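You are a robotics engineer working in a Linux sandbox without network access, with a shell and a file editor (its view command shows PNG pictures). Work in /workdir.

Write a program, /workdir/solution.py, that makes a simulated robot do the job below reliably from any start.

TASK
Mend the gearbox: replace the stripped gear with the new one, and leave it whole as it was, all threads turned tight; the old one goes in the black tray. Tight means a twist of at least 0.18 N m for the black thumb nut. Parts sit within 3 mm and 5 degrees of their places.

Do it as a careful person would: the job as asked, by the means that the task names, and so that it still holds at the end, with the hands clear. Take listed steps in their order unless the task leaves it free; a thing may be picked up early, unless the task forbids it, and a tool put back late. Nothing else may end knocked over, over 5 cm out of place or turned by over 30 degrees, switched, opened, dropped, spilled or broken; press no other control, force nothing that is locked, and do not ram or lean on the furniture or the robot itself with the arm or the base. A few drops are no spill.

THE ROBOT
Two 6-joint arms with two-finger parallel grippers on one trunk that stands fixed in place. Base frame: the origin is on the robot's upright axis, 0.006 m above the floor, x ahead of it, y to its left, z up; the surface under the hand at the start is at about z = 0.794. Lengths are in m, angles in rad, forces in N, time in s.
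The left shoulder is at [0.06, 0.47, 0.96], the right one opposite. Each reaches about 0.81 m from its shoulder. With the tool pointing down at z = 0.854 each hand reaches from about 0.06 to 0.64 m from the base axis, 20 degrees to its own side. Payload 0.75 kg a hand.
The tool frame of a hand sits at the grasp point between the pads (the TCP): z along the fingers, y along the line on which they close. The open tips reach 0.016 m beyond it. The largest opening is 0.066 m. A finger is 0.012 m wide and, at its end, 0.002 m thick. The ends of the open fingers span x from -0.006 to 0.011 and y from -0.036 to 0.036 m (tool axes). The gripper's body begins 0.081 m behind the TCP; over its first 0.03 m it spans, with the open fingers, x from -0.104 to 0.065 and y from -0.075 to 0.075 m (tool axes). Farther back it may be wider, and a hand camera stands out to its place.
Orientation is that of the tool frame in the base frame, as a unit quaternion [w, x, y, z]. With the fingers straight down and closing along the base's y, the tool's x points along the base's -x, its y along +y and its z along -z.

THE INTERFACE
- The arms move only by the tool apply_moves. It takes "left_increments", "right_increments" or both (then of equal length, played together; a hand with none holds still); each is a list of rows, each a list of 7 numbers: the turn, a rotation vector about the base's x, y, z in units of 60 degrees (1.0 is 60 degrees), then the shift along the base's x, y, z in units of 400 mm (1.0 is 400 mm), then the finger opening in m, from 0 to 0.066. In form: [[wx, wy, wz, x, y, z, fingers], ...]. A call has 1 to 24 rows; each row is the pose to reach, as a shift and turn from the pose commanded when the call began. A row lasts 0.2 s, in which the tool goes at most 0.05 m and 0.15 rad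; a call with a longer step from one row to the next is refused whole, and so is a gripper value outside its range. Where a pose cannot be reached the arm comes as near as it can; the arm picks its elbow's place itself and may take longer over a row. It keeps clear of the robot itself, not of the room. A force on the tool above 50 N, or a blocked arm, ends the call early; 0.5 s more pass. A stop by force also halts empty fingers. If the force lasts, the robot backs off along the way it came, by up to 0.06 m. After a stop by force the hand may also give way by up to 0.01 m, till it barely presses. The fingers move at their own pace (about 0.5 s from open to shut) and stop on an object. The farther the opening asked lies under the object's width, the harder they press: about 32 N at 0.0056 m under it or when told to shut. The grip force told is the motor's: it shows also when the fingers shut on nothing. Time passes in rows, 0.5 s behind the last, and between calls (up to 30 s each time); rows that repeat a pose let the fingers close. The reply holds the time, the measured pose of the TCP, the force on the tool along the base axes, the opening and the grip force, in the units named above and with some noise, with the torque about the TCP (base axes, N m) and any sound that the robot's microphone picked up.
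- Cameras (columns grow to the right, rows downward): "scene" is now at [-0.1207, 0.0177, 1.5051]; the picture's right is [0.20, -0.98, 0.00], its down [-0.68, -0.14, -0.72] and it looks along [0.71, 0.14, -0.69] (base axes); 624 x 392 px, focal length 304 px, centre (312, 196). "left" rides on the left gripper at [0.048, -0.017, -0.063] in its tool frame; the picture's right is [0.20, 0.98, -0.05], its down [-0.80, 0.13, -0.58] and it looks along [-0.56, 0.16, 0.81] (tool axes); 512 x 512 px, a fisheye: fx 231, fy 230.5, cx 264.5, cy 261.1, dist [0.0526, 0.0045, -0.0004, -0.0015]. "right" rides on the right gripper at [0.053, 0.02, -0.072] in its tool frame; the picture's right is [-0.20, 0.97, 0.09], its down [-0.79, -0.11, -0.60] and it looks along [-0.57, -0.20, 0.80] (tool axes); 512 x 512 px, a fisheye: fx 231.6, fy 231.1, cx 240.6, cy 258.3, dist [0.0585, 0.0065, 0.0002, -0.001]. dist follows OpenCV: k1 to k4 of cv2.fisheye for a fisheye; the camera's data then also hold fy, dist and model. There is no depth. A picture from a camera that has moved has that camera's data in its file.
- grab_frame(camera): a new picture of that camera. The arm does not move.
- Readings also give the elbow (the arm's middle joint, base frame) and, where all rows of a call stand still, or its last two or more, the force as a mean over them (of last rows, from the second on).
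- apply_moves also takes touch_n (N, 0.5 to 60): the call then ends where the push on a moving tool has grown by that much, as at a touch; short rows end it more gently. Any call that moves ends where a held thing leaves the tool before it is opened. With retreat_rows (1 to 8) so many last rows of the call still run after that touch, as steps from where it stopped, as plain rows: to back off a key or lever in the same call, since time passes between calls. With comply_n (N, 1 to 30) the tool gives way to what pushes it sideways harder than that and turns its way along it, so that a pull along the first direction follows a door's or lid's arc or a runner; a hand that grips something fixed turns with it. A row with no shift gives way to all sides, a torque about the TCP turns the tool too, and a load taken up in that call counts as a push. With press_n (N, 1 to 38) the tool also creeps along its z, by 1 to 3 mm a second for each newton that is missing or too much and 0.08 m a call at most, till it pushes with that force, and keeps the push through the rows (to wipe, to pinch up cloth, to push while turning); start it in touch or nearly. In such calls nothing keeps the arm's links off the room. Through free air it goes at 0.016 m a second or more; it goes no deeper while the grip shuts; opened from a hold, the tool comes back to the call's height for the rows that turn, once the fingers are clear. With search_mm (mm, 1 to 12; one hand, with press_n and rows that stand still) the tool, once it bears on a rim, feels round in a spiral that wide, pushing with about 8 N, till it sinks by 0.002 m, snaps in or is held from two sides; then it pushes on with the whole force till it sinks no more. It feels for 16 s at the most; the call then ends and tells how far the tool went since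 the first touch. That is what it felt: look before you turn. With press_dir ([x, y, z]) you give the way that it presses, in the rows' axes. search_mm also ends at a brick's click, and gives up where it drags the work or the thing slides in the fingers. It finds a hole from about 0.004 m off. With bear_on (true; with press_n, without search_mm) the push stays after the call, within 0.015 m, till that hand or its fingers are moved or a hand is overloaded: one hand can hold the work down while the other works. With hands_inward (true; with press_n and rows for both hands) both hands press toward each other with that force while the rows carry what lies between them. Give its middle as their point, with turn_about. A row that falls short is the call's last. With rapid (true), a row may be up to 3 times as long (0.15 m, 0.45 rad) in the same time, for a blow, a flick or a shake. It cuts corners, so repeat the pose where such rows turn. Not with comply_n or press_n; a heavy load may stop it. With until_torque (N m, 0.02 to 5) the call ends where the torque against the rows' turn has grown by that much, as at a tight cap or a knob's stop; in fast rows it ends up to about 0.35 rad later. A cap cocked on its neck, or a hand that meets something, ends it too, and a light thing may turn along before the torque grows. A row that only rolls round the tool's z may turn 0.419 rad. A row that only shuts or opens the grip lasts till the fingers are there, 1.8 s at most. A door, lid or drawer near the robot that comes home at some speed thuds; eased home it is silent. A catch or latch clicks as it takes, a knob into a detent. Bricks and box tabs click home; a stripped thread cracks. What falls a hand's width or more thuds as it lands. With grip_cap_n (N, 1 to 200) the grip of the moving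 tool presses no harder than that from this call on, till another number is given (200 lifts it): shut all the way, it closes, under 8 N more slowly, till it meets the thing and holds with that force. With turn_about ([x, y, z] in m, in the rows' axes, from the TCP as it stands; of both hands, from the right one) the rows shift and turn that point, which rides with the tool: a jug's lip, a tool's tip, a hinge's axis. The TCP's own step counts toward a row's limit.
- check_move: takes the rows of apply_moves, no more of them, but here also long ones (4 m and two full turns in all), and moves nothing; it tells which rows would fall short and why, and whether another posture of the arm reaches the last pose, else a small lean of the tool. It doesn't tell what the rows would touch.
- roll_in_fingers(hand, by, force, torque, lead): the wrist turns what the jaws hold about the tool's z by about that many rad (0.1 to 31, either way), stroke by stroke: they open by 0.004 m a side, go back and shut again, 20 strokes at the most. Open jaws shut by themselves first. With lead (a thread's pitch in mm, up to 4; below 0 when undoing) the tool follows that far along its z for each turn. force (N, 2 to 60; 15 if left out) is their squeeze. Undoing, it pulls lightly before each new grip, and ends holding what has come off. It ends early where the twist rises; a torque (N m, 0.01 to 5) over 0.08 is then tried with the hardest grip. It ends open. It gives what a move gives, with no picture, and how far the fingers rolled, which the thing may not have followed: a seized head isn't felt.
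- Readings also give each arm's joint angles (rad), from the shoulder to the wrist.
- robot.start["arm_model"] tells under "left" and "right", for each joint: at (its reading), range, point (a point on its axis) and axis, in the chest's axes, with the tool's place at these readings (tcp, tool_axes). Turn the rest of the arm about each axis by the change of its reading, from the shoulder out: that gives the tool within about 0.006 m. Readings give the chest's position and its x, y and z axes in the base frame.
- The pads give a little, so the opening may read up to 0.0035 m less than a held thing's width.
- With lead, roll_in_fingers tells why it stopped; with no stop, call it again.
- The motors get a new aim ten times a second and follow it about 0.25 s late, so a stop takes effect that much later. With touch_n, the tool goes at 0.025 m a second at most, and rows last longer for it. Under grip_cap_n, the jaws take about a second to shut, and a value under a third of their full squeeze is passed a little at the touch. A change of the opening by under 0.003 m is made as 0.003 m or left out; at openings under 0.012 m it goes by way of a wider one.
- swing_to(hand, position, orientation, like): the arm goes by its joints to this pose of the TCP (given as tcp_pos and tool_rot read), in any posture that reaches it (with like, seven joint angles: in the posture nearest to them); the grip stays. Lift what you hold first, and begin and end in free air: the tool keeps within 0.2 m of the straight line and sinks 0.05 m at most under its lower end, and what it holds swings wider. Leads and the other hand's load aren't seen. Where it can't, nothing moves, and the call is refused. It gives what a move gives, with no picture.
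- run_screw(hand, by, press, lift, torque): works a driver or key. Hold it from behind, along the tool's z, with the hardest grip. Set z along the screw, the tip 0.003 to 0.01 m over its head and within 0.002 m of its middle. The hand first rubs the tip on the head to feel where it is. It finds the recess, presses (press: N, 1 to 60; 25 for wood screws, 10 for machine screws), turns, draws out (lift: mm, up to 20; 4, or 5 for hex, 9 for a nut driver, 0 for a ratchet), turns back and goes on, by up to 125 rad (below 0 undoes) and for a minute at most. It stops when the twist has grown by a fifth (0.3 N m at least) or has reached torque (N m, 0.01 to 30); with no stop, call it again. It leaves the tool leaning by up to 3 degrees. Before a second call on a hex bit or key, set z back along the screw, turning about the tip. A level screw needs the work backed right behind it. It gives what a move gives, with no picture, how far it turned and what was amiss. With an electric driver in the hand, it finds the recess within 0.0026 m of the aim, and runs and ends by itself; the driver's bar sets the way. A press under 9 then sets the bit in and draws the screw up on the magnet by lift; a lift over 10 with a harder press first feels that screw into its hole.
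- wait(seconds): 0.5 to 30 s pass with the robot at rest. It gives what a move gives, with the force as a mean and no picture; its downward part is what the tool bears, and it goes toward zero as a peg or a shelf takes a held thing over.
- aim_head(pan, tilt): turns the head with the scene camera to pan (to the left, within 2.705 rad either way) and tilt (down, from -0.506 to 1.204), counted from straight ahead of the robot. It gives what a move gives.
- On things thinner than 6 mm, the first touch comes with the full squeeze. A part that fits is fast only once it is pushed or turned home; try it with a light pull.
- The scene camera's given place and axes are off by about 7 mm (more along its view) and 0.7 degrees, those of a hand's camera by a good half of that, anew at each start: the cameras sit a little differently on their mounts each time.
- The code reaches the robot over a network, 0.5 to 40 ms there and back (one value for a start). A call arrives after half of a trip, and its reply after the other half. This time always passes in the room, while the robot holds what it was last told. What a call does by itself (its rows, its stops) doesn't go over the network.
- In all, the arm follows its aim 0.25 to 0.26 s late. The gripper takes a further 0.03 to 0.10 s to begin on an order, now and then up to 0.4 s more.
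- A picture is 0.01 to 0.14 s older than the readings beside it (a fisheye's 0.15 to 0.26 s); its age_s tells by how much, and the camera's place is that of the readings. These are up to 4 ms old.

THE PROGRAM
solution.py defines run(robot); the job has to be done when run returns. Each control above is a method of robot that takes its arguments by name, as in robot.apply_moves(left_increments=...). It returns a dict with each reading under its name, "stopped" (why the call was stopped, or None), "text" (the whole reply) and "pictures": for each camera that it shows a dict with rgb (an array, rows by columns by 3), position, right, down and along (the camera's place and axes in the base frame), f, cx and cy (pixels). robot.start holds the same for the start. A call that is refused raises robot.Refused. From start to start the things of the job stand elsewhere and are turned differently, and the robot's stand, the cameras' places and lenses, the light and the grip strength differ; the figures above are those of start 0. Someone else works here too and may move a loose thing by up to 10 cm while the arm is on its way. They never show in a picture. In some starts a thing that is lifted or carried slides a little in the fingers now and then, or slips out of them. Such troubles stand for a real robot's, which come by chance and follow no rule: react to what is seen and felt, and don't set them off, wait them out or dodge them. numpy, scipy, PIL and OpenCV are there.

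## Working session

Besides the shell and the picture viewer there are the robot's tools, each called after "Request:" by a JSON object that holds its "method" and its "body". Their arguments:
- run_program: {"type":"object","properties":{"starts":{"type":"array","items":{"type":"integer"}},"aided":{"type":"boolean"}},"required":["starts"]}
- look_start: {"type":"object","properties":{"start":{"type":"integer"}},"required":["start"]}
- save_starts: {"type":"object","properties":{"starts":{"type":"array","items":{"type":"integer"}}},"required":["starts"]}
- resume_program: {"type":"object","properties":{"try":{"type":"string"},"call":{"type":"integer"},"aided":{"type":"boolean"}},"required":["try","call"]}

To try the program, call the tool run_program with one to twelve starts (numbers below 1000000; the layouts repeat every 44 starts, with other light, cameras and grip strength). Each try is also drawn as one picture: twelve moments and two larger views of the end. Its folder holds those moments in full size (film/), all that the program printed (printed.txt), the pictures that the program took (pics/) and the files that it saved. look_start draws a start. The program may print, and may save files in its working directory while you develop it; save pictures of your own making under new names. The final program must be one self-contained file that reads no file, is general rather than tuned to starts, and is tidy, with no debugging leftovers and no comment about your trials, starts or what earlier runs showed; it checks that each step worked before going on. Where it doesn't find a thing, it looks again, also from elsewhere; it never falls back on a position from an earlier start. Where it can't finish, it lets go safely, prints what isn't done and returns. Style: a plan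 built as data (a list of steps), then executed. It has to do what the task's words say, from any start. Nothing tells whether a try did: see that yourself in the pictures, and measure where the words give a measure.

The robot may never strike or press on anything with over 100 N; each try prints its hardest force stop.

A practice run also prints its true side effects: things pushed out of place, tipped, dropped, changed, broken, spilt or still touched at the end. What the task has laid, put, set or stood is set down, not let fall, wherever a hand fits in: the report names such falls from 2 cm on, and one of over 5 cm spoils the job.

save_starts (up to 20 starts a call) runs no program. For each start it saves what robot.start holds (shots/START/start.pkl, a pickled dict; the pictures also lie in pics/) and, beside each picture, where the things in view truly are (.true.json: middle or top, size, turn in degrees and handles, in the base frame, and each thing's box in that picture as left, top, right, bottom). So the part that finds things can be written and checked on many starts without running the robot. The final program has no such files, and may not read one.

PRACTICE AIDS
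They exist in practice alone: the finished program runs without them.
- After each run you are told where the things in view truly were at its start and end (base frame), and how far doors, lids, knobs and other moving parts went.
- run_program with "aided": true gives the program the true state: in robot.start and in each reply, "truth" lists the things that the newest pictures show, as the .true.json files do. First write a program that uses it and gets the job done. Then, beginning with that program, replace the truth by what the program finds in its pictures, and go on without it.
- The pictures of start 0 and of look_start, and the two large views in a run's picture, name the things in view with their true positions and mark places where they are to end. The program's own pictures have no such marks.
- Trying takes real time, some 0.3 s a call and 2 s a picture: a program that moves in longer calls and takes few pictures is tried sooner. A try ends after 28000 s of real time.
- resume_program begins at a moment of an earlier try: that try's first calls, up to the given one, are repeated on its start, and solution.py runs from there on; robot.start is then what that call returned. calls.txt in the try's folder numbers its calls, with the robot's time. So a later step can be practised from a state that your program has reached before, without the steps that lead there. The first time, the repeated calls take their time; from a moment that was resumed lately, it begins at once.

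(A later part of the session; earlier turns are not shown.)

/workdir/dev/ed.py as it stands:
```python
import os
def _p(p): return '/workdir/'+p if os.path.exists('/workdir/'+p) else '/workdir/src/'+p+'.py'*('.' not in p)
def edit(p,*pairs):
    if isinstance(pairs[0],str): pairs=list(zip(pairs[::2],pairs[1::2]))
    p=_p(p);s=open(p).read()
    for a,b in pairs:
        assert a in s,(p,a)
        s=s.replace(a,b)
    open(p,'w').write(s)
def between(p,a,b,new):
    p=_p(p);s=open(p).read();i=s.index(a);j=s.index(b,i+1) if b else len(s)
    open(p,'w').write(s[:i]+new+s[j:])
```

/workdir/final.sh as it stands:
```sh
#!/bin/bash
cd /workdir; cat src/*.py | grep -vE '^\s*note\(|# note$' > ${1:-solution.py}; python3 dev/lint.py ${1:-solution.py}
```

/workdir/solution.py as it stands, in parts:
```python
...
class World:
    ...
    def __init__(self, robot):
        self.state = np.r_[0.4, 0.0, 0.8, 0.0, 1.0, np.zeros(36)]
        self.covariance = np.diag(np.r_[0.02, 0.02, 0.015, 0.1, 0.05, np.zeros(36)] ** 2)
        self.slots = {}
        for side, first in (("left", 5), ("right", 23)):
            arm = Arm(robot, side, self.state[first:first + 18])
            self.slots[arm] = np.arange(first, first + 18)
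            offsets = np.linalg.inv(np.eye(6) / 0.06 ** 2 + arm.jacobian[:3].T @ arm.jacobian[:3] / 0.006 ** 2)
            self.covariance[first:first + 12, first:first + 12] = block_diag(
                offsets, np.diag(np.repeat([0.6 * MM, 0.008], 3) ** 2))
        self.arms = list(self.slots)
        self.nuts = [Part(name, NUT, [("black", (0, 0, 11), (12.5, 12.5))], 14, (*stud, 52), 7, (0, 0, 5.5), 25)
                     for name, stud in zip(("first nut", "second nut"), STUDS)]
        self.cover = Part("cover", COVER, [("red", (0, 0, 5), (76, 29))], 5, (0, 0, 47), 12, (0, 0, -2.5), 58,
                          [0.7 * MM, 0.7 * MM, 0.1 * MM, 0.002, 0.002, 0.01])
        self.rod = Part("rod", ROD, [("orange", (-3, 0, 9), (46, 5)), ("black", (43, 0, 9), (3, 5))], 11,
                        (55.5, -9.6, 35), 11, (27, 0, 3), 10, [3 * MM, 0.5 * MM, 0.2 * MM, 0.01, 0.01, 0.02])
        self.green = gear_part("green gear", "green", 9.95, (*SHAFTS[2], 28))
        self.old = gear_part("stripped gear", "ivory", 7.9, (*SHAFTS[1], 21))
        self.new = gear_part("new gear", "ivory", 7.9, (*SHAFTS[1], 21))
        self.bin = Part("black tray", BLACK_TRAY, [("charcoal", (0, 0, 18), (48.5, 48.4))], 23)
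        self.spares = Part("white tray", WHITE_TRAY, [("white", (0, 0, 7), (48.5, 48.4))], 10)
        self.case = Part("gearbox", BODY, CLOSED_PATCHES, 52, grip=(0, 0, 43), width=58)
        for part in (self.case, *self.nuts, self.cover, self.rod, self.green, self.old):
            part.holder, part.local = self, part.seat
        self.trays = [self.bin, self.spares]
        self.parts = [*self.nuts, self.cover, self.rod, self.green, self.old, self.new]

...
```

```bash
cd /workdir; grep -E 'relay|choice|MISHAP|inspect|seen second' runs/045_start232/log.txt | cut -c1-150 | head -24; cd dev; cat > /tmp/e.py <<'EOF'
from ed import *
edit('f_world','(55.5, -9.6, 35)','(55.2, -9.6, 35)')
EOF
PYTHONPATH=. python3 /tmp/e.py; cd ..; ./final.sh; grep -nE 'note|truth|open\(|pickle|print\(' solution.py; python3 -B -c "import solution; print(len(solution.PLAN))"; diff final_v2.py solution.py; cp solution.py final_v3.py; cp -r src src_bak17
```

```text
[765] choice first nut left 165.3 [0. 0. 0.] [379.8 180.5 844.8]
[765] relay first nut left 10.41 [ 0.  -0.3  0. ] [504.9 230.1 789.2]
[801] choice first nut left 2.69 [0. 0. 0.] [379.9 180.5 844.7]
[1014] choice second nut left 215.39 [0. 0. 0.] [467.4  74.  844.5]
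[1014] relay second nut right 13.09 [ 0.  -0.5  0. ] [404.1 -19.5 788.8]
[1021] MISHAP the second nut is not where it was
[1044] inspect second nut 0.99 [453.  -30.  788.7] 1.92
[1048] choice second nut left 163.36 [0. 0. 0.] [466.4  72.4 844.5]
[1048] relay second nut right 9.01 [0.  0.2 0. ] [404.  -32.9 788.9]
[1075] choice second nut left 93.43 [0. 0. 0.] [466.8  72.9 844.8]
[1075] relay second nut left 5.66 [ 0.  -0.2  0. ] [517.  230.2 789.2]
[1112] choice second nut left 6.37 [0. 0. 0.] [466.1  73.3 844.5]
2226 lines
2211:            print(f"{describe(step)}: {mishap}")
2221:            print(f"Stopped, because {failure}. Not done: {'; '.join(map(describe, PLAN[index:]))}.")
2226:    print("The gearbox is mended.")
17
846c846
<                         (55.5, -9.6, 35), 11, (27, 0, 3), 10, [3 * MM, 0.5 * MM, 0.2 * MM, 0.01, 0.01, 0.02])
---
>                         (55.2, -9.6, 35), 11, (27, 0, 3), 10, [3 * MM, 0.5 * MM, 0.2 * MM, 0.01, 0.01, 0.02])
1238c1238
<         pad = np.array([0 if part in world.nuts else 2.5 * MM, 0, TIP])
---
>         pad = np.array([0 if part in world.nuts and (part.upset or not lean) else 2.5 * MM, 0, TIP])
1252,1253c1252,1254
<         steepest = 2 if toppled else 0.42 if self.world in (*sources.ignore, *targets.ignore) else 0.7
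<         for lean in STOOPS if toppled else LEANS[:1] if part in self.world.nuts else LEANS:
---
>         at_box = self.world in (*sources.ignore, *targets.ignore)
>         steepest = 2 if toppled else 0.42 if at_box else 0.7
>         for lean in STOOPS if toppled else LEANS[:1] if at_box and part in self.world.nuts else LEANS:
```

Request:
{"method": "run_program", "body": {"starts": [246,247,248,249,250,251,252,253,254,255,256,257], "aided": false}}

```text
start 246: the program ran to its end; ended at 1443 s after 1190 calls; force stops 0; side effects: none; picture: runs/046_start246/film.png
truly, at the start (base frame, m): gearbox middle [0.401, 0.038, 0.826], turned -82.0 degrees; blue gear middle [0.402, 0.078, 0.819], turned -82.0 degrees; new gear middle [0.416, 0.337, 0.808], turned 172.0 degrees; green gear middle [0.409, 0.021, 0.833], turned -82.0 degrees; orange pusher rod middle [0.399, -0.019, 0.837], turned -82.0 degrees; red gearbox cover middle [0.401, 0.038, 0.846], turned -82.0 degrees; black thumb nut middle [0.373, 0.101, 0.857], turned -44.0 degrees; black thumb nut middle [0.428, -0.02, 0.857], turned 130.0 degrees; stripped gear middle [0.406, 0.049, 0.826], turned -82.0 degrees; black tray top [0.549, -0.051, 0.801], turned -138.0 degrees; white spares tray middle [0.44, 0.338, 0.8], turned -87.0 degrees; black tray middle [0.549, -0.051, 0.809], turned -138.0 degrees; charge current dial middle [0.715, 0.26, 0.83], turned to 58.4 degrees (shut 0.0, open 250.0); yellow pack main plug middle [0.66, 0.421, 0.802], turned 74.0 degrees; balance charger middle [0.734, 0.26, 0.812], turned -90.0 degrees; black banana plug middle [0.75, 0.221, 0.811], turned 0.0 degrees
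truly, at the end (base frame, m): gearbox middle [0.391, 0.024, 0.826], turned -83.0 degrees; blue gear middle [0.393, 0.064, 0.819], turned -83.0 degrees; new gear middle [0.396, 0.035, 0.826], turned -69.0 degrees; green gear middle [0.4, 0.007, 0.833], turned -84.0 degrees; orange pusher rod middle [0.388, -0.033, 0.837], turned -83.0 degrees; red gearbox cover middle [0.391, 0.024, 0.846], turned -83.0 degrees; black thumb nut middle [0.364, 0.087, 0.856], turned 168.0 degrees; black thumb nut middle [0.418, -0.035, 0.856], turned 56.0 degrees; stripped gear middle [0.54, -0.056, 0.81], turned 4.0 degrees; black tray top [0.549, -0.051, 0.801], turned -138.0 degrees; gearbox leaflet middle [0.381, 0.633, 0.928], turned -87.0 degrees; white spares tray middle [0.447, 0.342, 0.8], turned -88.0 degrees
truly, parts that move: charge current dial turns from 0 (shut) to 250 (open) degrees: 58.4 at the start, 58.4 to 58.4 on the way, 58.4 at the end; upper feed lip turns from 0 (shut) to 10 (open) degrees: -0 at the start, -0 to -0 on the way, -0 at the end; charger start button slides from 0 (shut) to 2 (open) mm: -0 at the start, -0 to -0 on the way, -0 at the end; magazine follower slides from 0 (shut) to 70 (open) mm: -0 at the start, -0 to -0 on the way, -0 at the end; left flywheel turns from 0 (shut) to 360 (open) degrees: 0 at the start, 0 to 0 on the way, 0 at the end; right flywheel turns from 0 (shut) to 360 (open) degrees: 0 at the start, 0 to 0 on the way, 0 at the end; rev button slides from 0 (shut) to 2 (open) mm: -0 at the start, -0 to -0 on the way, -0 at the end
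put in the new gear: the new gear is not where it was
The gearbox is mended.

start 247: the program ran to its end; ended at 1394 s after 1238 calls; force stops 0; side effects: none; picture: runs/046_start247/film.png
truly, at the start (base frame, m): gearbox middle [0.419, 0.047, 0.827], turned -49.0 degrees; new gear middle [0.436, 0.218, 0.811], turned 124.0 degrees; green gear middle [0.434, 0.039, 0.834], turned -49.0 degrees; orange pusher rod middle [0.447, 0.003, 0.837], turned -49.0 degrees; red gearbox cover middle [0.419, 0.047, 0.845], turned -49.0 degrees; black thumb nut middle [0.367, 0.08, 0.854], turned 148.0 degrees; black thumb nut middle [0.469, 0.017, 0.854], turned -49.0 degrees; stripped gear middle [0.417, 0.058, 0.827], turned -49.0 degrees; black tray top [0.435, -0.146, 0.803], turned -51.0 degrees; white spares tray middle [0.443, 0.197, 0.804], turned -96.0 degrees; black tray middle [0.435, -0.146, 0.811], turned -51.0 degrees; gearbox leaflet middle [0.427, 0.547, 0.932], turned -94.0 degrees; charge current dial middle [0.72, 0.185, 0.834], turned to 114.9 degrees (shut 0.0, open 250.0); yellow pack main plug middle [0.684, 0.352, 0.807], turned 68.0 degrees; balance charger middle [0.738, 0.183, 0.816], turned -96.0 degrees; black banana plug middle [0.75, 0.143, 0.815], turned -6.0 degrees
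truly, at the end (base frame, m): gearbox middle [0.405, 0.06, 0.827], turned -47.0 degrees; blue gear middle [0.385, 0.089, 0.821], turned -49.0 degrees; new gear middle [0.403, 0.071, 0.827], turned 135.0 degrees; green gear middle [0.42, 0.052, 0.834], turned -64.0 degrees; orange pusher rod middle [0.433, 0.017, 0.837], turned -45.0 degrees; red gearbox cover middle [0.405, 0.059, 0.845], turned -47.0 degrees; black thumb nut middle [0.352, 0.091, 0.854], turned -70.0 degrees; black thumb nut middle [0.456, 0.031, 0.854], turned 70.0 degrees; stripped gear middle [0.432, -0.148, 0.812], turned -33.0 degrees; black tray top [0.435, -0.146, 0.803], turned -51.0 degrees; gearbox leaflet middle [0.427, 0.547, 0.932], turned -94.0 degrees
truly, parts that move: charge current dial turns from 0 (shut) to 250 (open) degrees: 114.9 at the start, 114.9 to 114.9 on the way, 114.9 at the end; upper feed lip turns from 0 (shut) to 10 (open) degrees: -0 at the start, -0 to -0 on the way, -0 at the end; magazine follower slides from 0 (shut) to 64 (open) mm: -0 at the start, -0 to -0 on the way, -0 at the end; left flywheel turns from 0 (shut) to 360 (open) degrees: 0 at the start, 0 to 0 on the way, 0 at the end; right flywheel turns from 0 (shut) to 360 (open) degrees: 0 at the start, 0 to 0 on the way, 0 at the end; charger start button slides from 0 (shut) to 2 (open) mm: -0 at the start, -0 to -0 on the way, -0 at the end; rev button slides from 0 (shut) to 2 (open) mm: -0 at the start, -0 to -0 on the way, -0 at the end; battery type switch slides from 0 (shut) to 6 (open) mm: 0 at the start, 0 to 0 on the way, 0 at the end
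discard the stripped gear: the stripped gear is not where it was
The gearbox is mended.

start 248: the program ran to its end; ended at 1283 s after 1118 calls; force stops 0; side effects: none; picture: runs/046_start248/film.png
truly, at the start (base frame, m): gearbox middle [0.38, 0.018, 0.829], turned -79.0 degrees; blue gear middle [0.378, 0.056, 0.822], turned -79.0 degrees; new gear middle [0.383, -0.171, 0.812], turned -102.0 degrees; green gear middle [0.389, 0.001, 0.836], turned -79.0 degrees; orange pusher rod middle [0.38, -0.039, 0.84], turned -79.0 degrees; red gearbox cover middle [0.38, 0.018, 0.849], turned -79.0 degrees; black thumb nut middle [0.349, 0.078, 0.859], turned -79.0 degrees; black thumb nut middle [0.41, -0.038, 0.859], turned 178.0 degrees; stripped gear middle [0.384, 0.029, 0.829], turned -79.0 degrees; black tray top [0.421, 0.193, 0.803], turned -3.0 degrees; white spares tray middle [0.385, -0.149, 0.804], turned -84.0 degrees; black tray middle [0.421, 0.193, 0.81], turned -3.0 degrees; dart magazine middle [0.655, -0.121, 0.812], turned -92.0 degrees; charge current dial middle [0.66, 0.178, 0.834], turned to 133.7 degrees (shut 0.0, open 250.0); yellow pack main plug middle [0.604, 0.339, 0.806], turned 75.0 degrees; balance charger middle [0.679, 0.178, 0.816], turned -89.0 degrees
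truly, at the end (base frame, m): gearbox middle [0.366, 0.018, 0.829], turned -89.0 degrees; blue gear middle [0.372, 0.056, 0.822], turned -89.0 degrees; new gear middle [0.372, 0.028, 0.829], turned 124.0 degrees; green gear middle [0.372, 0.0, 0.836], turned -106.0 degrees; orange pusher rod middle [0.357, -0.038, 0.84], turned -89.0 degrees; red gearbox cover middle [0.366, 0.018, 0.849], turned -90.0 degrees; black thumb nut middle [0.346, 0.082, 0.859], turned 76.0 degrees; black thumb nut middle [0.386, -0.042, 0.859], turned 67.0 degrees; stripped gear middle [0.419, 0.202, 0.812], turned -34.0 degrees; black tray top [0.422, 0.196, 0.803], turned -3.0 degrees; gearbox leaflet middle [0.329, 0.568, 0.932], turned -87.0 degrees
truly, parts that move: charge current dial turns from 0 (shut) to 250 (open) degrees: 133.7 at the start, 133.7 to 133.7 on the way, 133.7 at the end; upper feed lip turns from 0 (shut) to 10 (open) degrees: -0 at the start, -0 to -0 on the way, -0 at the end; charger start button slides from 0 (shut) to 2 (open) mm: -0 at the start, -0 to -0 on the way, -0 at the end; magazine follower slides from 0 (shut) to 62 (open) mm: -0 at the start, -0 to -0 on the way, -0 at the end; left flywheel turns from 0 (shut) to 360 (open) degrees: 0 at the start, 0 to 0 on the way, 0 at the end; rev button slides from 0 (shut) to 2 (open) mm: -0 at the start, -0 to -0 on the way, -0 at the end; right flywheel turns from 0 (shut) to 360 (open) degrees: 0 at the start, 0 to 0 on the way, 0 at the end
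The gearbox is mended.

start 249: the program ran to its end; ended at 1251 s after 1077 calls; force stops 0; side effects: none; picture: runs/046_start249/film.png
truly, at the start (base frame, m): gearbox middle [0.42, 0.119, 0.819], turned -84.0 degrees; blue gear middle [0.422, 0.157, 0.813], turned -84.0 degrees; new gear middle [0.478, -0.05, 0.803], turned -54.0 degrees; green gear middle [0.428, 0.102, 0.826], turned -84.0 degrees; orange pusher rod middle [0.417, 0.065, 0.83], turned -84.0 degrees; red gearbox cover middle [0.42, 0.119, 0.839], turned -84.0 degrees; black thumb nut middle [0.396, 0.179, 0.85], turned -146.0 degrees; black thumb nut middle [0.445, 0.063, 0.849], turned 89.0 degrees; stripped gear middle [0.425, 0.13, 0.82], turned -84.0 degrees; black tray top [0.403, 0.296, 0.794], turned -63.0 degrees; black tray middle [0.403, 0.296, 0.802], turned -63.0 degrees; white spares tray middle [0.473, -0.041, 0.795], turned -85.0 degrees; gearbox leaflet middle [0.413, 0.689, 0.923], turned -82.0 degrees; dart magazine middle [0.727, -0.008, 0.805], turned -92.0 degrees; yellow pack main plug middle [0.68, 0.453, 0.798], turned 74.0 degrees
truly, at the end (base frame, m): gearbox middle [0.423, 0.117, 0.819], turned -86.0 degrees; blue gear middle [0.427, 0.155, 0.813], turned -86.0 degrees; new gear middle [0.429, 0.128, 0.82], turned -37.0 degrees; green gear middle [0.43, 0.1, 0.826], turned -88.0 degrees; orange pusher rod middle [0.418, 0.064, 0.83], turned -86.0 degrees; red gearbox cover middle [0.423, 0.118, 0.839], turned -86.0 degrees; black thumb nut middle [0.401, 0.178, 0.848], turned 72.0 degrees; black thumb nut middle [0.445, 0.06, 0.848], turned 78.0 degrees; stripped gear middle [0.399, 0.299, 0.803], turned 131.0 degrees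; black tray top [0.404, 0.296, 0.794], turned -63.0 degrees; black tray middle [0.404, 0.296, 0.802], turned -63.0 degrees; gearbox leaflet middle [0.413, 0.689, 0.923], turned -82.0 degrees
truly, parts that move: charge current dial turns from 0 (shut) to 250 (open) degrees: 212.2 at the start, 212.2 to 212.2 on the way, 212.2 at the end; upper feed lip turns from 0 (shut) to 10 (open) degrees: -0 at the start, -0 to -0 on the way, -0 at the end; magazine follower slides from 0 (shut) to 71 (open) mm: -0 at the start, -0 to -0 on the way, -0 at the end; left flywheel turns from 0 (shut) to 360 (open) degrees: 0 at the start, 0 to 0 on the way, 0 at the end; rev button slides from 0 (shut) to 2 (open) mm: -0 at the start, -0 to -0 on the way, -0 at the end; charger start button slides from 0 (shut) to 2 (open) mm: -0 at the start, -0 to -0 on the way, -0 at the end; right flywheel turns from 0 (shut) to 360 (open) degrees: 0 at the start, 0 to 0 on the way, 0 at the end
screw on the second nut: the second nut is not where it was
The gearbox is mended.

start 250: the program ran to its end; ended at 1592 s after 1379 calls; force stops 0; side effects: none; picture: runs/046_start250/film.png
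truly, at the start (base frame, m): gearbox middle [0.447, -0.014, 0.828], turned -74.0 degrees; new gear middle [0.429, -0.217, 0.811], turned -25.0 degrees; green gear middle [0.458, -0.029, 0.835], turned -74.0 degrees; orange pusher rod middle [0.453, -0.069, 0.839], turned -74.0 degrees; red gearbox cover middle [0.447, -0.014, 0.847], turned -74.0 degrees; black thumb nut middle [0.412, 0.043, 0.857], turned -74.0 degrees; black thumb nut middle [0.482, -0.066, 0.857], turned -74.0 degrees; stripped gear middle [0.45, -0.002, 0.828], turned -74.0 degrees; black tray top [0.426, 0.17, 0.802], turned -122.0 degrees; black tray middle [0.426, 0.17, 0.809], turned -122.0 degrees; white spares tray middle [0.423, -0.2, 0.803], turned -116.0 degrees
truly, at the end (base frame, m): gearbox middle [0.43, -0.012, 0.828], turned -74.0 degrees; blue gear middle [0.425, 0.026, 0.821], turned -75.0 degrees; new gear middle [0.433, -0.001, 0.828], turned -129.0 degrees; green gear middle [0.441, -0.028, 0.835], turned -76.0 degrees; orange pusher rod middle [0.436, -0.069, 0.839], turned -75.0 degrees; red gearbox cover middle [0.431, -0.012, 0.847], turned -74.0 degrees; black thumb nut middle [0.395, 0.044, 0.857], turned -44.0 degrees; black thumb nut middle [0.465, -0.064, 0.857], turned -9.0 degrees; stripped gear middle [0.422, 0.175, 0.811], turned 44.0 degrees; black tray top [0.426, 0.17, 0.802], turned -122.0 degrees; gearbox leaflet middle [0.466, 0.556, 0.931], turned -88.0 degrees
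truly, parts that move: upper feed lip turns from 0 (shut) to 10 (open) degrees: -0 at the start, -0 to -0 on the way, -0 at the end; charge current dial turns from 0 (shut) to 250 (open) degrees: 198.7 at the start, 198.7 to 198.7 on the way, 198.7 at the end; charger start button slides from 0 (shut) to 2 (open) mm: -0 at the start, -0 to -0 on the way, -0 at the end; magazine follower slides from 0 (shut) to 70 (open) mm: -0 at the start, -0 to -0 on the way, -0 at the end; left flywheel turns from 0 (shut) to 360 (open) degrees: 0 at the start, 0 to 0 on the way, 0 at the end; right flywheel turns from 0 (shut) to 360 (open) degrees: 0 at the start, 0 to 0 on the way, 0 at the end; rev button slides from 0 (shut) to 2 (open) mm: -0 at the start, -0 to -0 on the way, -0 at the end; discharger start button slides from 0 (shut) to 2 (open) mm: -0 at the start, -0 to -0 on the way, -0 at the end
The gearbox is mended.

start 251: the program ran to its end; ended at 1238 s after 1074 calls; force stops 0; side effects: none; picture: runs/046_start251/film.png
truly, at the start (base frame, m): gearbox middle [0.317, -0.035, 0.824], turned -95.0 degrees; blue gear middle [0.328, 0.004, 0.817], turned -95.0 degrees; new gear middle [0.374, 0.166, 0.806], turned -58.0 degrees; green gear middle [0.322, -0.055, 0.832], turned -95.0 degrees; orange pusher rod middle [0.302, -0.092, 0.835], turned -95.0 degrees; red gearbox cover middle [0.317, -0.035, 0.845], turned -95.0 degrees; black thumb nut middle [0.304, 0.034, 0.856], turned -81.0 degrees; black thumb nut middle [0.331, -0.1, 0.855], turned -95.0 degrees; stripped gear middle [0.325, -0.025, 0.824], turned -95.0 degrees; black tray top [0.48, -0.169, 0.799], turned -53.0 degrees; white spares tray middle [0.368, 0.184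, 0.798], turned -76.0 degrees; black tray middle [0.48, -0.169, 0.806], turned -53.0 degrees; gearbox leaflet middle [0.335, 0.465, 0.925], turned -88.0 degrees; charge current dial middle [0.664, 0.109, 0.828], turned to 214.4 degrees (shut 0.0, open 250.0); yellow pack main plug middle [0.614, 0.272, 0.8], turned 73.0 degrees; dart magazine middle [0.648, -0.19, 0.807], turned -94.0 degrees
truly, at the end (base frame, m): gearbox middle [0.308, -0.033, 0.824], turned -99.0 degrees; blue gear middle [0.321, 0.006, 0.817], turned -99.0 degrees; new gear middle [0.316, -0.023, 0.824], turned 84.0 degrees; green gear middle [0.311, -0.052, 0.832], turned -101.0 degrees; orange pusher rod middle [0.288, -0.089, 0.835], turned -99.0 degrees; red gearbox cover middle [0.308, -0.033, 0.845], turned -99.0 degrees; black thumb nut middle [0.299, 0.037, 0.855], turned -175.0 degrees; black thumb nut middle [0.318, -0.098, 0.855], turned -158.0 degrees; stripped gear middle [0.479, -0.17, 0.808], turned -98.0 degrees; black tray top [0.48, -0.169, 0.799], turned -53.0 degrees; gearbox leaflet middle [0.335, 0.465, 0.925], turned -88.0 degrees
truly, parts that move: charge current dial turns from 0 (shut) to 250 (open) degrees: 214.4 at the start, 214.4 to 214.4 on the way, 214.4 at the end; upper feed lip turns from 0 (shut) to 10 (open) degrees: -0 at the start, -0 to -0 on the way, -0 at the end; charger start button slides from 0 (shut) to 2 (open) mm: -0 at the start, -0 to -0 on the way, -0 at the end; magazine follower slides from 0 (shut) to 67 (open) mm: -0 at the start, -0 to -0 on the way, -0 at the end; left flywheel turns from 0 (shut) to 360 (open) degrees: 0 at the start, 0 to 0 on the way, 0 at the end; right flywheel turns from 0 (shut) to 360 (open) degrees: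 0 at the start, 0 to 0 on the way, 0 at the end
The gearbox is mended.

start 252: the program ran to its end; ended at 1256 s after 1092 calls; force stops 0; side effects: none; picture: runs/046_start252/film.png
truly, at the start (base frame, m): gearbox middle [0.379, 0.018, 0.825], turned -117.0 degrees; blue gear middle [0.403, 0.05, 0.818], turned -117.0 degrees; new gear middle [0.4, -0.17, 0.807], turned 133.0 degrees; green gear middle [0.376, -0.002, 0.832], turned -117.0 degrees; orange pusher rod middle [0.344, -0.029, 0.836], turned -117.0 degrees; red gearbox cover middle [0.379, 0.018, 0.845], turned -117.0 degrees; black thumb nut middle [0.392, 0.086, 0.856], turned -126.0 degrees; black thumb nut middle [0.368, -0.047, 0.857], turned 59.0 degrees; stripped gear middle [0.389, 0.024, 0.825], turned -117.0 degrees; black tray top [0.48, 0.255, 0.798], turned -120.0 degrees; white spares tray middle [0.41, -0.182, 0.798], turned -85.0 degrees; black tray middle [0.48, 0.255, 0.805], turned -120.0 degrees; dart magazine middle [0.674, -0.159, 0.808], turned -101.0 degrees
truly, at the end (base frame, m): gearbox middle [0.373, 0.011, 0.825], turned -118.0 degrees; blue gear middle [0.398, 0.043, 0.818], turned -119.0 degrees; new gear middle [0.383, 0.017, 0.825], turned 149.0 degrees; green gear middle [0.37, -0.009, 0.832], turned 139.0 degrees; orange pusher rod middle [0.337, -0.035, 0.836], turned -118.0 degrees; red gearbox cover middle [0.373, 0.011, 0.845], turned -119.0 degrees; black thumb nut middle [0.387, 0.079, 0.855], turned 59.0 degrees; black thumb nut middle [0.361, -0.053, 0.855], turned 42.0 degrees; stripped gear middle [0.48, 0.255, 0.807], turned 16.0 degrees; black tray top [0.482, 0.254, 0.798], turned -120.0 degrees; gearbox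 leaflet middle [0.485, 0.567, 0.926], turned -96.0 degrees
truly, parts that move: charge current dial turns from 0 (shut) to 250 (open) degrees: 50 at the start, 50 to 50 on the way, 50 at the end; upper feed lip turns from 0 (shut) to 10 (open) degrees: -0 at the start, -0 to -0 on the way, -0 at the end; magazine follower slides from 0 (shut) to 70 (open) mm: -0 at the start, -0 to -0 on the way, -0 at the end; left flywheel turns from 0 (shut) to 360 (open) degrees: 0 at the start, 0 to 0 on the way, 0 at the end; right flywheel turns from 0 (shut) to 360 (open) degrees: 0 at the start, 0 to 0 on the way, 0 at the end; rev button slides from 0 (shut) to 2 (open) mm: -0 at the start, -0 to -0 on the way, -0 at the end; charger start button slides from 0 (shut) to 2 (open) mm: -0 at the start, -0 to -0 on the way, -0 at the end
The gearbox is mended.

start 253: the program ran to its end; ended at 1350 s after 1193 calls; force stops 0; side effects: none; picture: runs/046_start253/film.png
truly, at the start (base frame, m): gearbox middle [0.472, 0.184, 0.839], turned -52.0 degrees; blue gear middle [0.453, 0.218, 0.832], turned -52.0 degrees; new gear middle [0.447, 0.366, 0.821], turned 101.0 degrees; green gear middle [0.488, 0.174, 0.846], turned -52.0 degrees; orange pusher rod middle [0.5, 0.134, 0.85], turned -52.0 degrees; red gearbox cover middle [0.472, 0.184, 0.859], turned -52.0 degrees; black thumb nut middle [0.417, 0.223, 0.87], turned 155.0 degrees; black thumb nut middle [0.525, 0.148, 0.869], turned -101.0 degrees; stripped gear middle [0.471, 0.196, 0.839], turned -52.0 degrees; black tray top [0.476, 0.012, 0.812], turned -86.0 degrees; black tray middle [0.476, 0.012, 0.82], turned -86.0 degrees; white spares tray middle [0.435, 0.363, 0.813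], turned -74.0 degrees; dart magazine middle [0.742, 0.068, 0.823], turned -91.0 degrees
truly, at the end (base frame, m): gearbox middle [0.457, 0.198, 0.839], turned -53.0 degrees; blue gear middle [0.438, 0.233, 0.832], turned -52.0 degrees; new gear middle [0.455, 0.21, 0.839], turned 76.0 degrees; green gear middle [0.472, 0.187, 0.846], turned -59.0 degrees; orange pusher rod middle [0.484, 0.147, 0.85], turned -52.0 degrees; red gearbox cover middle [0.457, 0.198, 0.859], turned -53.0 degrees; black thumb nut middle [0.402, 0.238, 0.868], turned 77.0 degrees; black thumb nut middle [0.509, 0.161, 0.868], turned -37.0 degrees; stripped gear middle [0.474, 0.012, 0.821], turned -33.0 degrees; black tray top [0.476, 0.012, 0.812], turned -86.0 degrees; white spares tray middle [0.435, 0.365, 0.813], turned -75.0 degrees; gearbox leaflet middle [0.414, 0.7, 0.941], turned -85.0 degrees
truly, parts that move: charge current dial turns from 0 (shut) to 250 (open) degrees: 13.9 at the start, 13.9 to 13.9 on the way, 13.9 at the end; upper feed lip turns from 0 (shut) to 10 (open) degrees: -0 at the start, -0 to -0 on the way, -0 at the end; magazine follower slides from 0 (shut) to 70 (open) mm: -0 at the start, -0 to -0 on the way, -0 at the end; left flywheel turns from 0 (shut) to 360 (open) degrees: 0 at the start, 0 to 0 on the way, 0 at the end; right flywheel turns from 0 (shut) to 360 (open) degrees: 0 at the start, 0 to 0 on the way, 0 at the end; rev button slides from 0 (shut) to 2 (open) mm: -0 at the start, -0 to -0 on the way, -0 at the end; charger start button slides from 0 (shut) to 2 (open) mm: -0 at the start, -0 to -0 on the way, -0 at the end; battery type switch slides from 0 (shut) to 6 (open) mm: 0 at the start, 0 to 0 on the way, 0 at the end
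put back the rod: the rod is not where it was
The gearbox is mended.

start 254: the program ran to its end; ended at 1484 s after 1273 calls; force stops 0; side effects: none; picture: runs/046_start254/film.png
truly, at the start (base frame, m): gearbox middle [0.38, -0.067, 0.833], turned -106.0 degrees; blue gear middle [0.397, -0.03, 0.825], turned -106.0 degrees; new gear middle [0.453, 0.102, 0.814], turned 131.0 degrees; green gear middle [0.381, -0.087, 0.84], turned -106.0 degrees; orange pusher rod middle [0.354, -0.122, 0.844], turned -106.0 degrees; red gearbox cover middle [0.38, -0.067, 0.854], turned -106.0 degrees; black thumb nut middle [0.379, 0.005, 0.864], turned -106.0 degrees; black thumb nut middle [0.382, -0.135, 0.864], turned -106.0 degrees; stripped gear middle [0.389, -0.058, 0.833], turned -106.0 degrees; black tray top [0.421, -0.27, 0.805], turned -59.0 degrees; black tray middle [0.421, -0.27, 0.812], turned -59.0 degrees; white spares tray middle [0.449, 0.116, 0.805], turned -70.0 degrees; dart magazine middle [0.684, -0.216, 0.815], turned -100.0 degrees; gearbox leaflet middle [0.462, 0.443, 0.933], turned -99.0 degrees; left flywheel middle [0.644, -0.468, 0.849], turned to 0.0 degrees (shut 0.0, open 360.0); charge current dial middle [0.735, 0.078, 0.836], turned to 128.1 degrees (shut 0.0, open 250.0)
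truly, at the end (base frame, m): gearbox middle [0.372, -0.08, 0.833], turned -106.0 degrees; blue gear middle [0.389, -0.043, 0.825], turned -105.0 degrees; new gear middle [0.381, -0.072, 0.833], turned 36.0 degrees; green gear middle [0.373, -0.101, 0.84], turned -105.0 degrees; orange pusher rod middle [0.347, -0.135, 0.844], turned -105.0 degrees; red gearbox cover middle [0.372, -0.081, 0.854], turned -106.0 degrees; black thumb nut middle [0.371, -0.009, 0.864], turned -129.0 degrees; black thumb nut middle [0.374, -0.148, 0.864], turned -142.0 degrees; stripped gear middle [0.418, -0.27, 0.814], turned -142.0 degrees; black tray top [0.421, -0.27, 0.805], turned -59.0 degrees; gearbox leaflet middle [0.462, 0.443, 0.933], turned -99.0 degrees; black tray middle [0.421, -0.27, 0.812], turned -59.0 degrees
truly, parts that move: left flywheel turns from 0 (shut) to 360 (open) degrees: 0 at the start, 0 to 0 on the way, 0 at the end; charge current dial turns from 0 (shut) to 250 (open) degrees: 128.1 at the start, 128.1 to 128.1 on the way, 128.1 at the end; upper feed lip turns from 0 (shut) to 10 (open) degrees: -0 at the start, -0 to -0 on the way, -0 at the end; right flywheel turns from 0 (shut) to 360 (open) degrees: 0 at the start, 0 to 0 on the way, 0 at the end; rev button slides from 0 (shut) to 2 (open) mm: -0 at the start, -0 to -0 on the way, -0 at the end; magazine follower slides from 0 (shut) to 68 (open) mm: -0 at the start, -0 to -0 on the way, -0 at the end; charger start button slides from 0 (shut) to 2 (open) mm: -0 at the start, -0 to -0 on the way, -0 at the end
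put in the new gear: the new gear is not where it was
put back the cover: stopped in row 9 (right hand): the held thing left the tool; the commanded pose is now the measured one
The gearbox is mended.

start 255: the program ran to its end; ended at 1487 s after 1348 calls; force stops 0; side effects: none; picture: runs/046_start255/film.png
truly, at the start (base frame, m): gearbox middle [0.343, 0.007, 0.824], turned -117.0 degrees; blue gear middle [0.366, 0.04, 0.817], turned -117.0 degrees; new gear middle [0.341, 0.168, 0.806], turned -140.0 degrees; green gear middle [0.34, -0.012, 0.832], turned -117.0 degrees; orange pusher rod middle [0.308, -0.04, 0.835], turned -117.0 degrees; red gearbox cover middle [0.343, 0.007, 0.845], turned -117.0 degrees; black thumb nut middle [0.355, 0.076, 0.855], turned 117.0 degrees; black thumb nut middle [0.332, -0.058, 0.855], turned -117.0 degrees; stripped gear middle [0.353, 0.014, 0.824], turned -117.0 degrees; black tray top [0.34, -0.169, 0.797], turned -87.0 degrees; white spares tray middle [0.343, 0.19, 0.797], turned -98.0 degrees; black tray middle [0.34, -0.169, 0.804], turned -87.0 degrees; gearbox leaflet middle [0.354, 0.507, 0.925], turned -84.0 degrees; charge current dial middle [0.669, 0.168, 0.828], turned to 203.1 degrees (shut 0.0, open 250.0); yellow pack main plug middle [0.615, 0.33, 0.8], turned 74.0 degrees; balance charger middle [0.688, 0.168, 0.81], turned -90.0 degrees
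truly, at the end (base frame, m): gearbox middle [0.327, -0.003, 0.824], turned -122.0 degrees; blue gear middle [0.353, 0.027, 0.817], turned -122.0 degrees; new gear middle [0.338, 0.003, 0.824], turned 6.0 degrees; green gear middle [0.322, -0.022, 0.832], turned -123.0 degrees; orange pusher rod middle [0.287, -0.047, 0.835], turned -122.0 degrees; red gearbox cover middle [0.327, -0.003, 0.845], turned -122.0 degrees; black thumb nut middle [0.345, 0.064, 0.855], turned 100.0 degrees; black thumb nut middle [0.31, -0.067, 0.855], turned -123.0 degrees; stripped gear middle [0.337, -0.171, 0.806], turned -130.0 degrees; black tray top [0.34, -0.169, 0.797], turned -87.0 degrees; gearbox leaflet middle [0.354, 0.507, 0.925], turned -84.0 degrees
truly, parts that move: charge current dial turns from 0 (shut) to 250 (open) degrees: 203.1 at the start, 203.1 to 203.1 on the way, 203.1 at the end; charger start button slides from 0 (shut) to 2 (open) mm: -0 at the start, -0 to -0 on the way, -0 at the end; left flywheel turns from 0 (shut) to 360 (open) degrees: 0 at the start, 0 to 0 on the way, 0 at the end; upper feed lip turns from 0 (shut) to 10 (open) degrees: -0 at the start, -0 to -0 on the way, -0 at the end; rev button slides from 0 (shut) to 2 (open) mm: -0 at the start, -0 to -0 on the way, -0 at the end; right flywheel turns from 0 (shut) to 360 (open) degrees: 0 at the start, 0 to 0 on the way, 0 at the end; magazine follower slides from 0 (shut) to 69 (open) mm: -0 at the start, -0 to -0 on the way, -0 at the end
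put back the cover: stopped in row 5 (right hand): the held thing left the tool; the commanded pose is now the measured one
The gearbox is mended.

start 256: the program ran to its end; ended at 1262 s after 1098 calls; force stops 0; side effects: none; picture: runs/046_start256/film.png
truly, at the start (base frame, m): gearbox middle [0.371, 0.052, 0.838], turned -74.0 degrees; blue gear middle [0.367, 0.091, 0.831], turned -74.0 degrees; new gear middle [0.412, 0.299, 0.821], turned 9.0 degrees; green gear middle [0.382, 0.036, 0.845], turned -74.0 degrees; orange pusher rod middle [0.377, -0.004, 0.849], turned -74.0 degrees; red gearbox cover middle [0.371, 0.052, 0.858], turned -74.0 degrees; black thumb nut middle [0.335, 0.109, 0.869], turned 139.0 degrees; black thumb nut middle [0.406, -0.001, 0.868], turned 51.0 degrees; stripped gear middle [0.374, 0.064, 0.838], turned -74.0 degrees; black tray top [0.347, -0.185, 0.812], turned -82.0 degrees; black tray middle [0.347, -0.185, 0.819], turned -82.0 degrees; white spares tray middle [0.416, 0.281, 0.813], turned -83.0 degrees; dart magazine middle [0.635, -0.103, 0.822], turned -98.0 degrees; upper feed lip middle [0.701, -0.112, 0.831], turned to -0.0 degrees (shut 0.0, open 10.0); left flywheel middle [0.607, -0.356, 0.856], turned to 0.0 degrees (shut 0.0, open 360.0); torn foam dart middle [0.695, -0.205, 0.817], turned -40.0 degrees
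truly, at the end (base frame, m): gearbox middle [0.363, 0.059, 0.838], turned -74.0 degrees; blue gear middle [0.358, 0.097, 0.831], turned -73.0 degrees; new gear middle [0.366, 0.071, 0.838], turned -4.0 degrees; green gear middle [0.374, 0.044, 0.845], turned -73.0 degrees; orange pusher rod middle [0.369, 0.003, 0.849], turned -74.0 degrees; red gearbox cover middle [0.363, 0.059, 0.858], turned -74.0 degrees; black thumb nut middle [0.327, 0.116, 0.867], turned -17.0 degrees; black thumb nut middle [0.399, 0.006, 0.867], turned -164.0 degrees; stripped gear middle [0.342, -0.189, 0.821], turned 132.0 degrees; black tray top [0.347, -0.185, 0.812], turned -82.0 degrees; gearbox leaflet middle [0.39, 0.6, 0.941], turned -90.0 degrees; white spares tray middle [0.416, 0.281, 0.813], turned -83.0 degrees
truly, parts that move: upper feed lip turns from 0 (shut) to 10 (open) degrees: -0 at the start, -0 to -0 on the way, -0 at the end; left flywheel turns from 0 (shut) to 360 (open) degrees: 0 at the start, 0 to 0 on the way, 0 at the end; charge current dial turns from 0 (shut) to 250 (open) degrees: 102.9 at the start, 102.9 to 102.9 on the way, 102.9 at the end; magazine follower slides from 0 (shut) to 68 (open) mm: -0 at the start, -0 to -0 on the way, -0 at the end; charger start button slides from 0 (shut) to 2 (open) mm: -0 at the start, -0 to -0 on the way, -0 at the end; right flywheel turns from 0 (shut) to 360 (open) degrees: 0 at the start, 0 to 0 on the way, 0 at the end; rev button slides from 0 (shut) to 2 (open) mm: -0 at the start, -0 to -0 on the way, -0 at the end
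The gearbox is mended.

start 257: the program ran to its end; ended at 1329 s after 1177 calls; force stops 0; side effects: none; picture: runs/046_start257/film.png
truly, at the start (base frame, m): gearbox middle [0.374, 0.032, 0.823], turned -111.0 degrees; blue gear middle [0.392, 0.064, 0.816], turned -111.0 degrees; new gear middle [0.381, 0.276, 0.807], turned 78.0 degrees; green gear middle [0.373, 0.014, 0.83], turned -111.0 degrees; orange pusher rod middle [0.346, -0.014, 0.833], turned -111.0 degrees; red gearbox cover middle [0.374, 0.032, 0.842], turned -111.0 degrees; black thumb nut middle [0.379, 0.095, 0.851], turned 47.0 degrees; black thumb nut middle [0.37, -0.028, 0.851], turned -162.0 degrees; stripped gear middle [0.383, 0.039, 0.823], turned -111.0 degrees; black tray top [0.448, -0.151, 0.798], turned -65.0 degrees; black tray middle [0.448, -0.151, 0.806], turned -65.0 degrees; white spares tray middle [0.394, 0.251, 0.799], turned -91.0 degrees
truly, at the end (base frame, m): gearbox middle [0.369, 0.03, 0.823], turned -111.0 degrees; blue gear middle [0.387, 0.061, 0.816], turned -111.0 degrees; new gear middle [0.378, 0.036, 0.823], turned -140.0 degrees; green gear middle [0.368, 0.012, 0.83], turned -109.0 degrees; orange pusher rod middle [0.341, -0.016, 0.833], turned -110.0 degrees; red gearbox cover middle [0.369, 0.029, 0.842], turned -111.0 degrees; black thumb nut middle [0.374, 0.093, 0.851], turned -72.0 degrees; black thumb nut middle [0.365, -0.03, 0.851], turned 74.0 degrees; stripped gear middle [0.447, -0.151, 0.807], turned -135.0 degrees; black tray top [0.448, -0.15, 0.798], turned -65.0 degrees; gearbox leaflet middle [0.403, 0.572, 0.927], turned -89.0 degrees
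truly, parts that move: charge current dial turns from 0 (shut) to 250 (open) degrees: 87.5 at the start, 87.5 to 87.5 on the way, 87.5 at the end; upper feed lip turns from 0 (shut) to 10 (open) degrees: -0 at the start, -0 to -0 on the way, -0 at the end; charger start button slides from 0 (shut) to 2 (open) mm: -0 at the start, -0 to -0 on the way, -0 at the end; left flywheel turns from 0 (shut) to 360 (open) degrees: 0 at the start, 0 to 0 on the way, 0 at the end; right flywheel turns from 0 (shut) to 360 (open) degrees: 0 at the start, 0 to 0 on the way, 0 at the end; rev button slides from 0 (shut) to 2 (open) mm: -0 at the start, -0 to -0 on the way, -0 at the end; magazine follower slides from 0 (shut) to 62 (open) mm: -0 at the start, -0 to -0 on the way, -0 at the end
The gearbox is mended.
```

```bash
cd /workdir && ls -la solution.py final_v3.py 2>/dev/null; cmp solution.py final_v3.py && echo same; wc -l solution.py; python -c "import ast;ast.parse(open('solution.py').read());print('parses')"; grep -nE "open\(|pickle|imwrite|\.save\(|truth|np\.load" solution.py | head
```

```text
-rw-r--r-- 1 agent agent 112921 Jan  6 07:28 final_v3.py
-rw-r--r-- 1 agent agent 112921 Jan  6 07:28 solution.py
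same
2226 solution.py
parses
```

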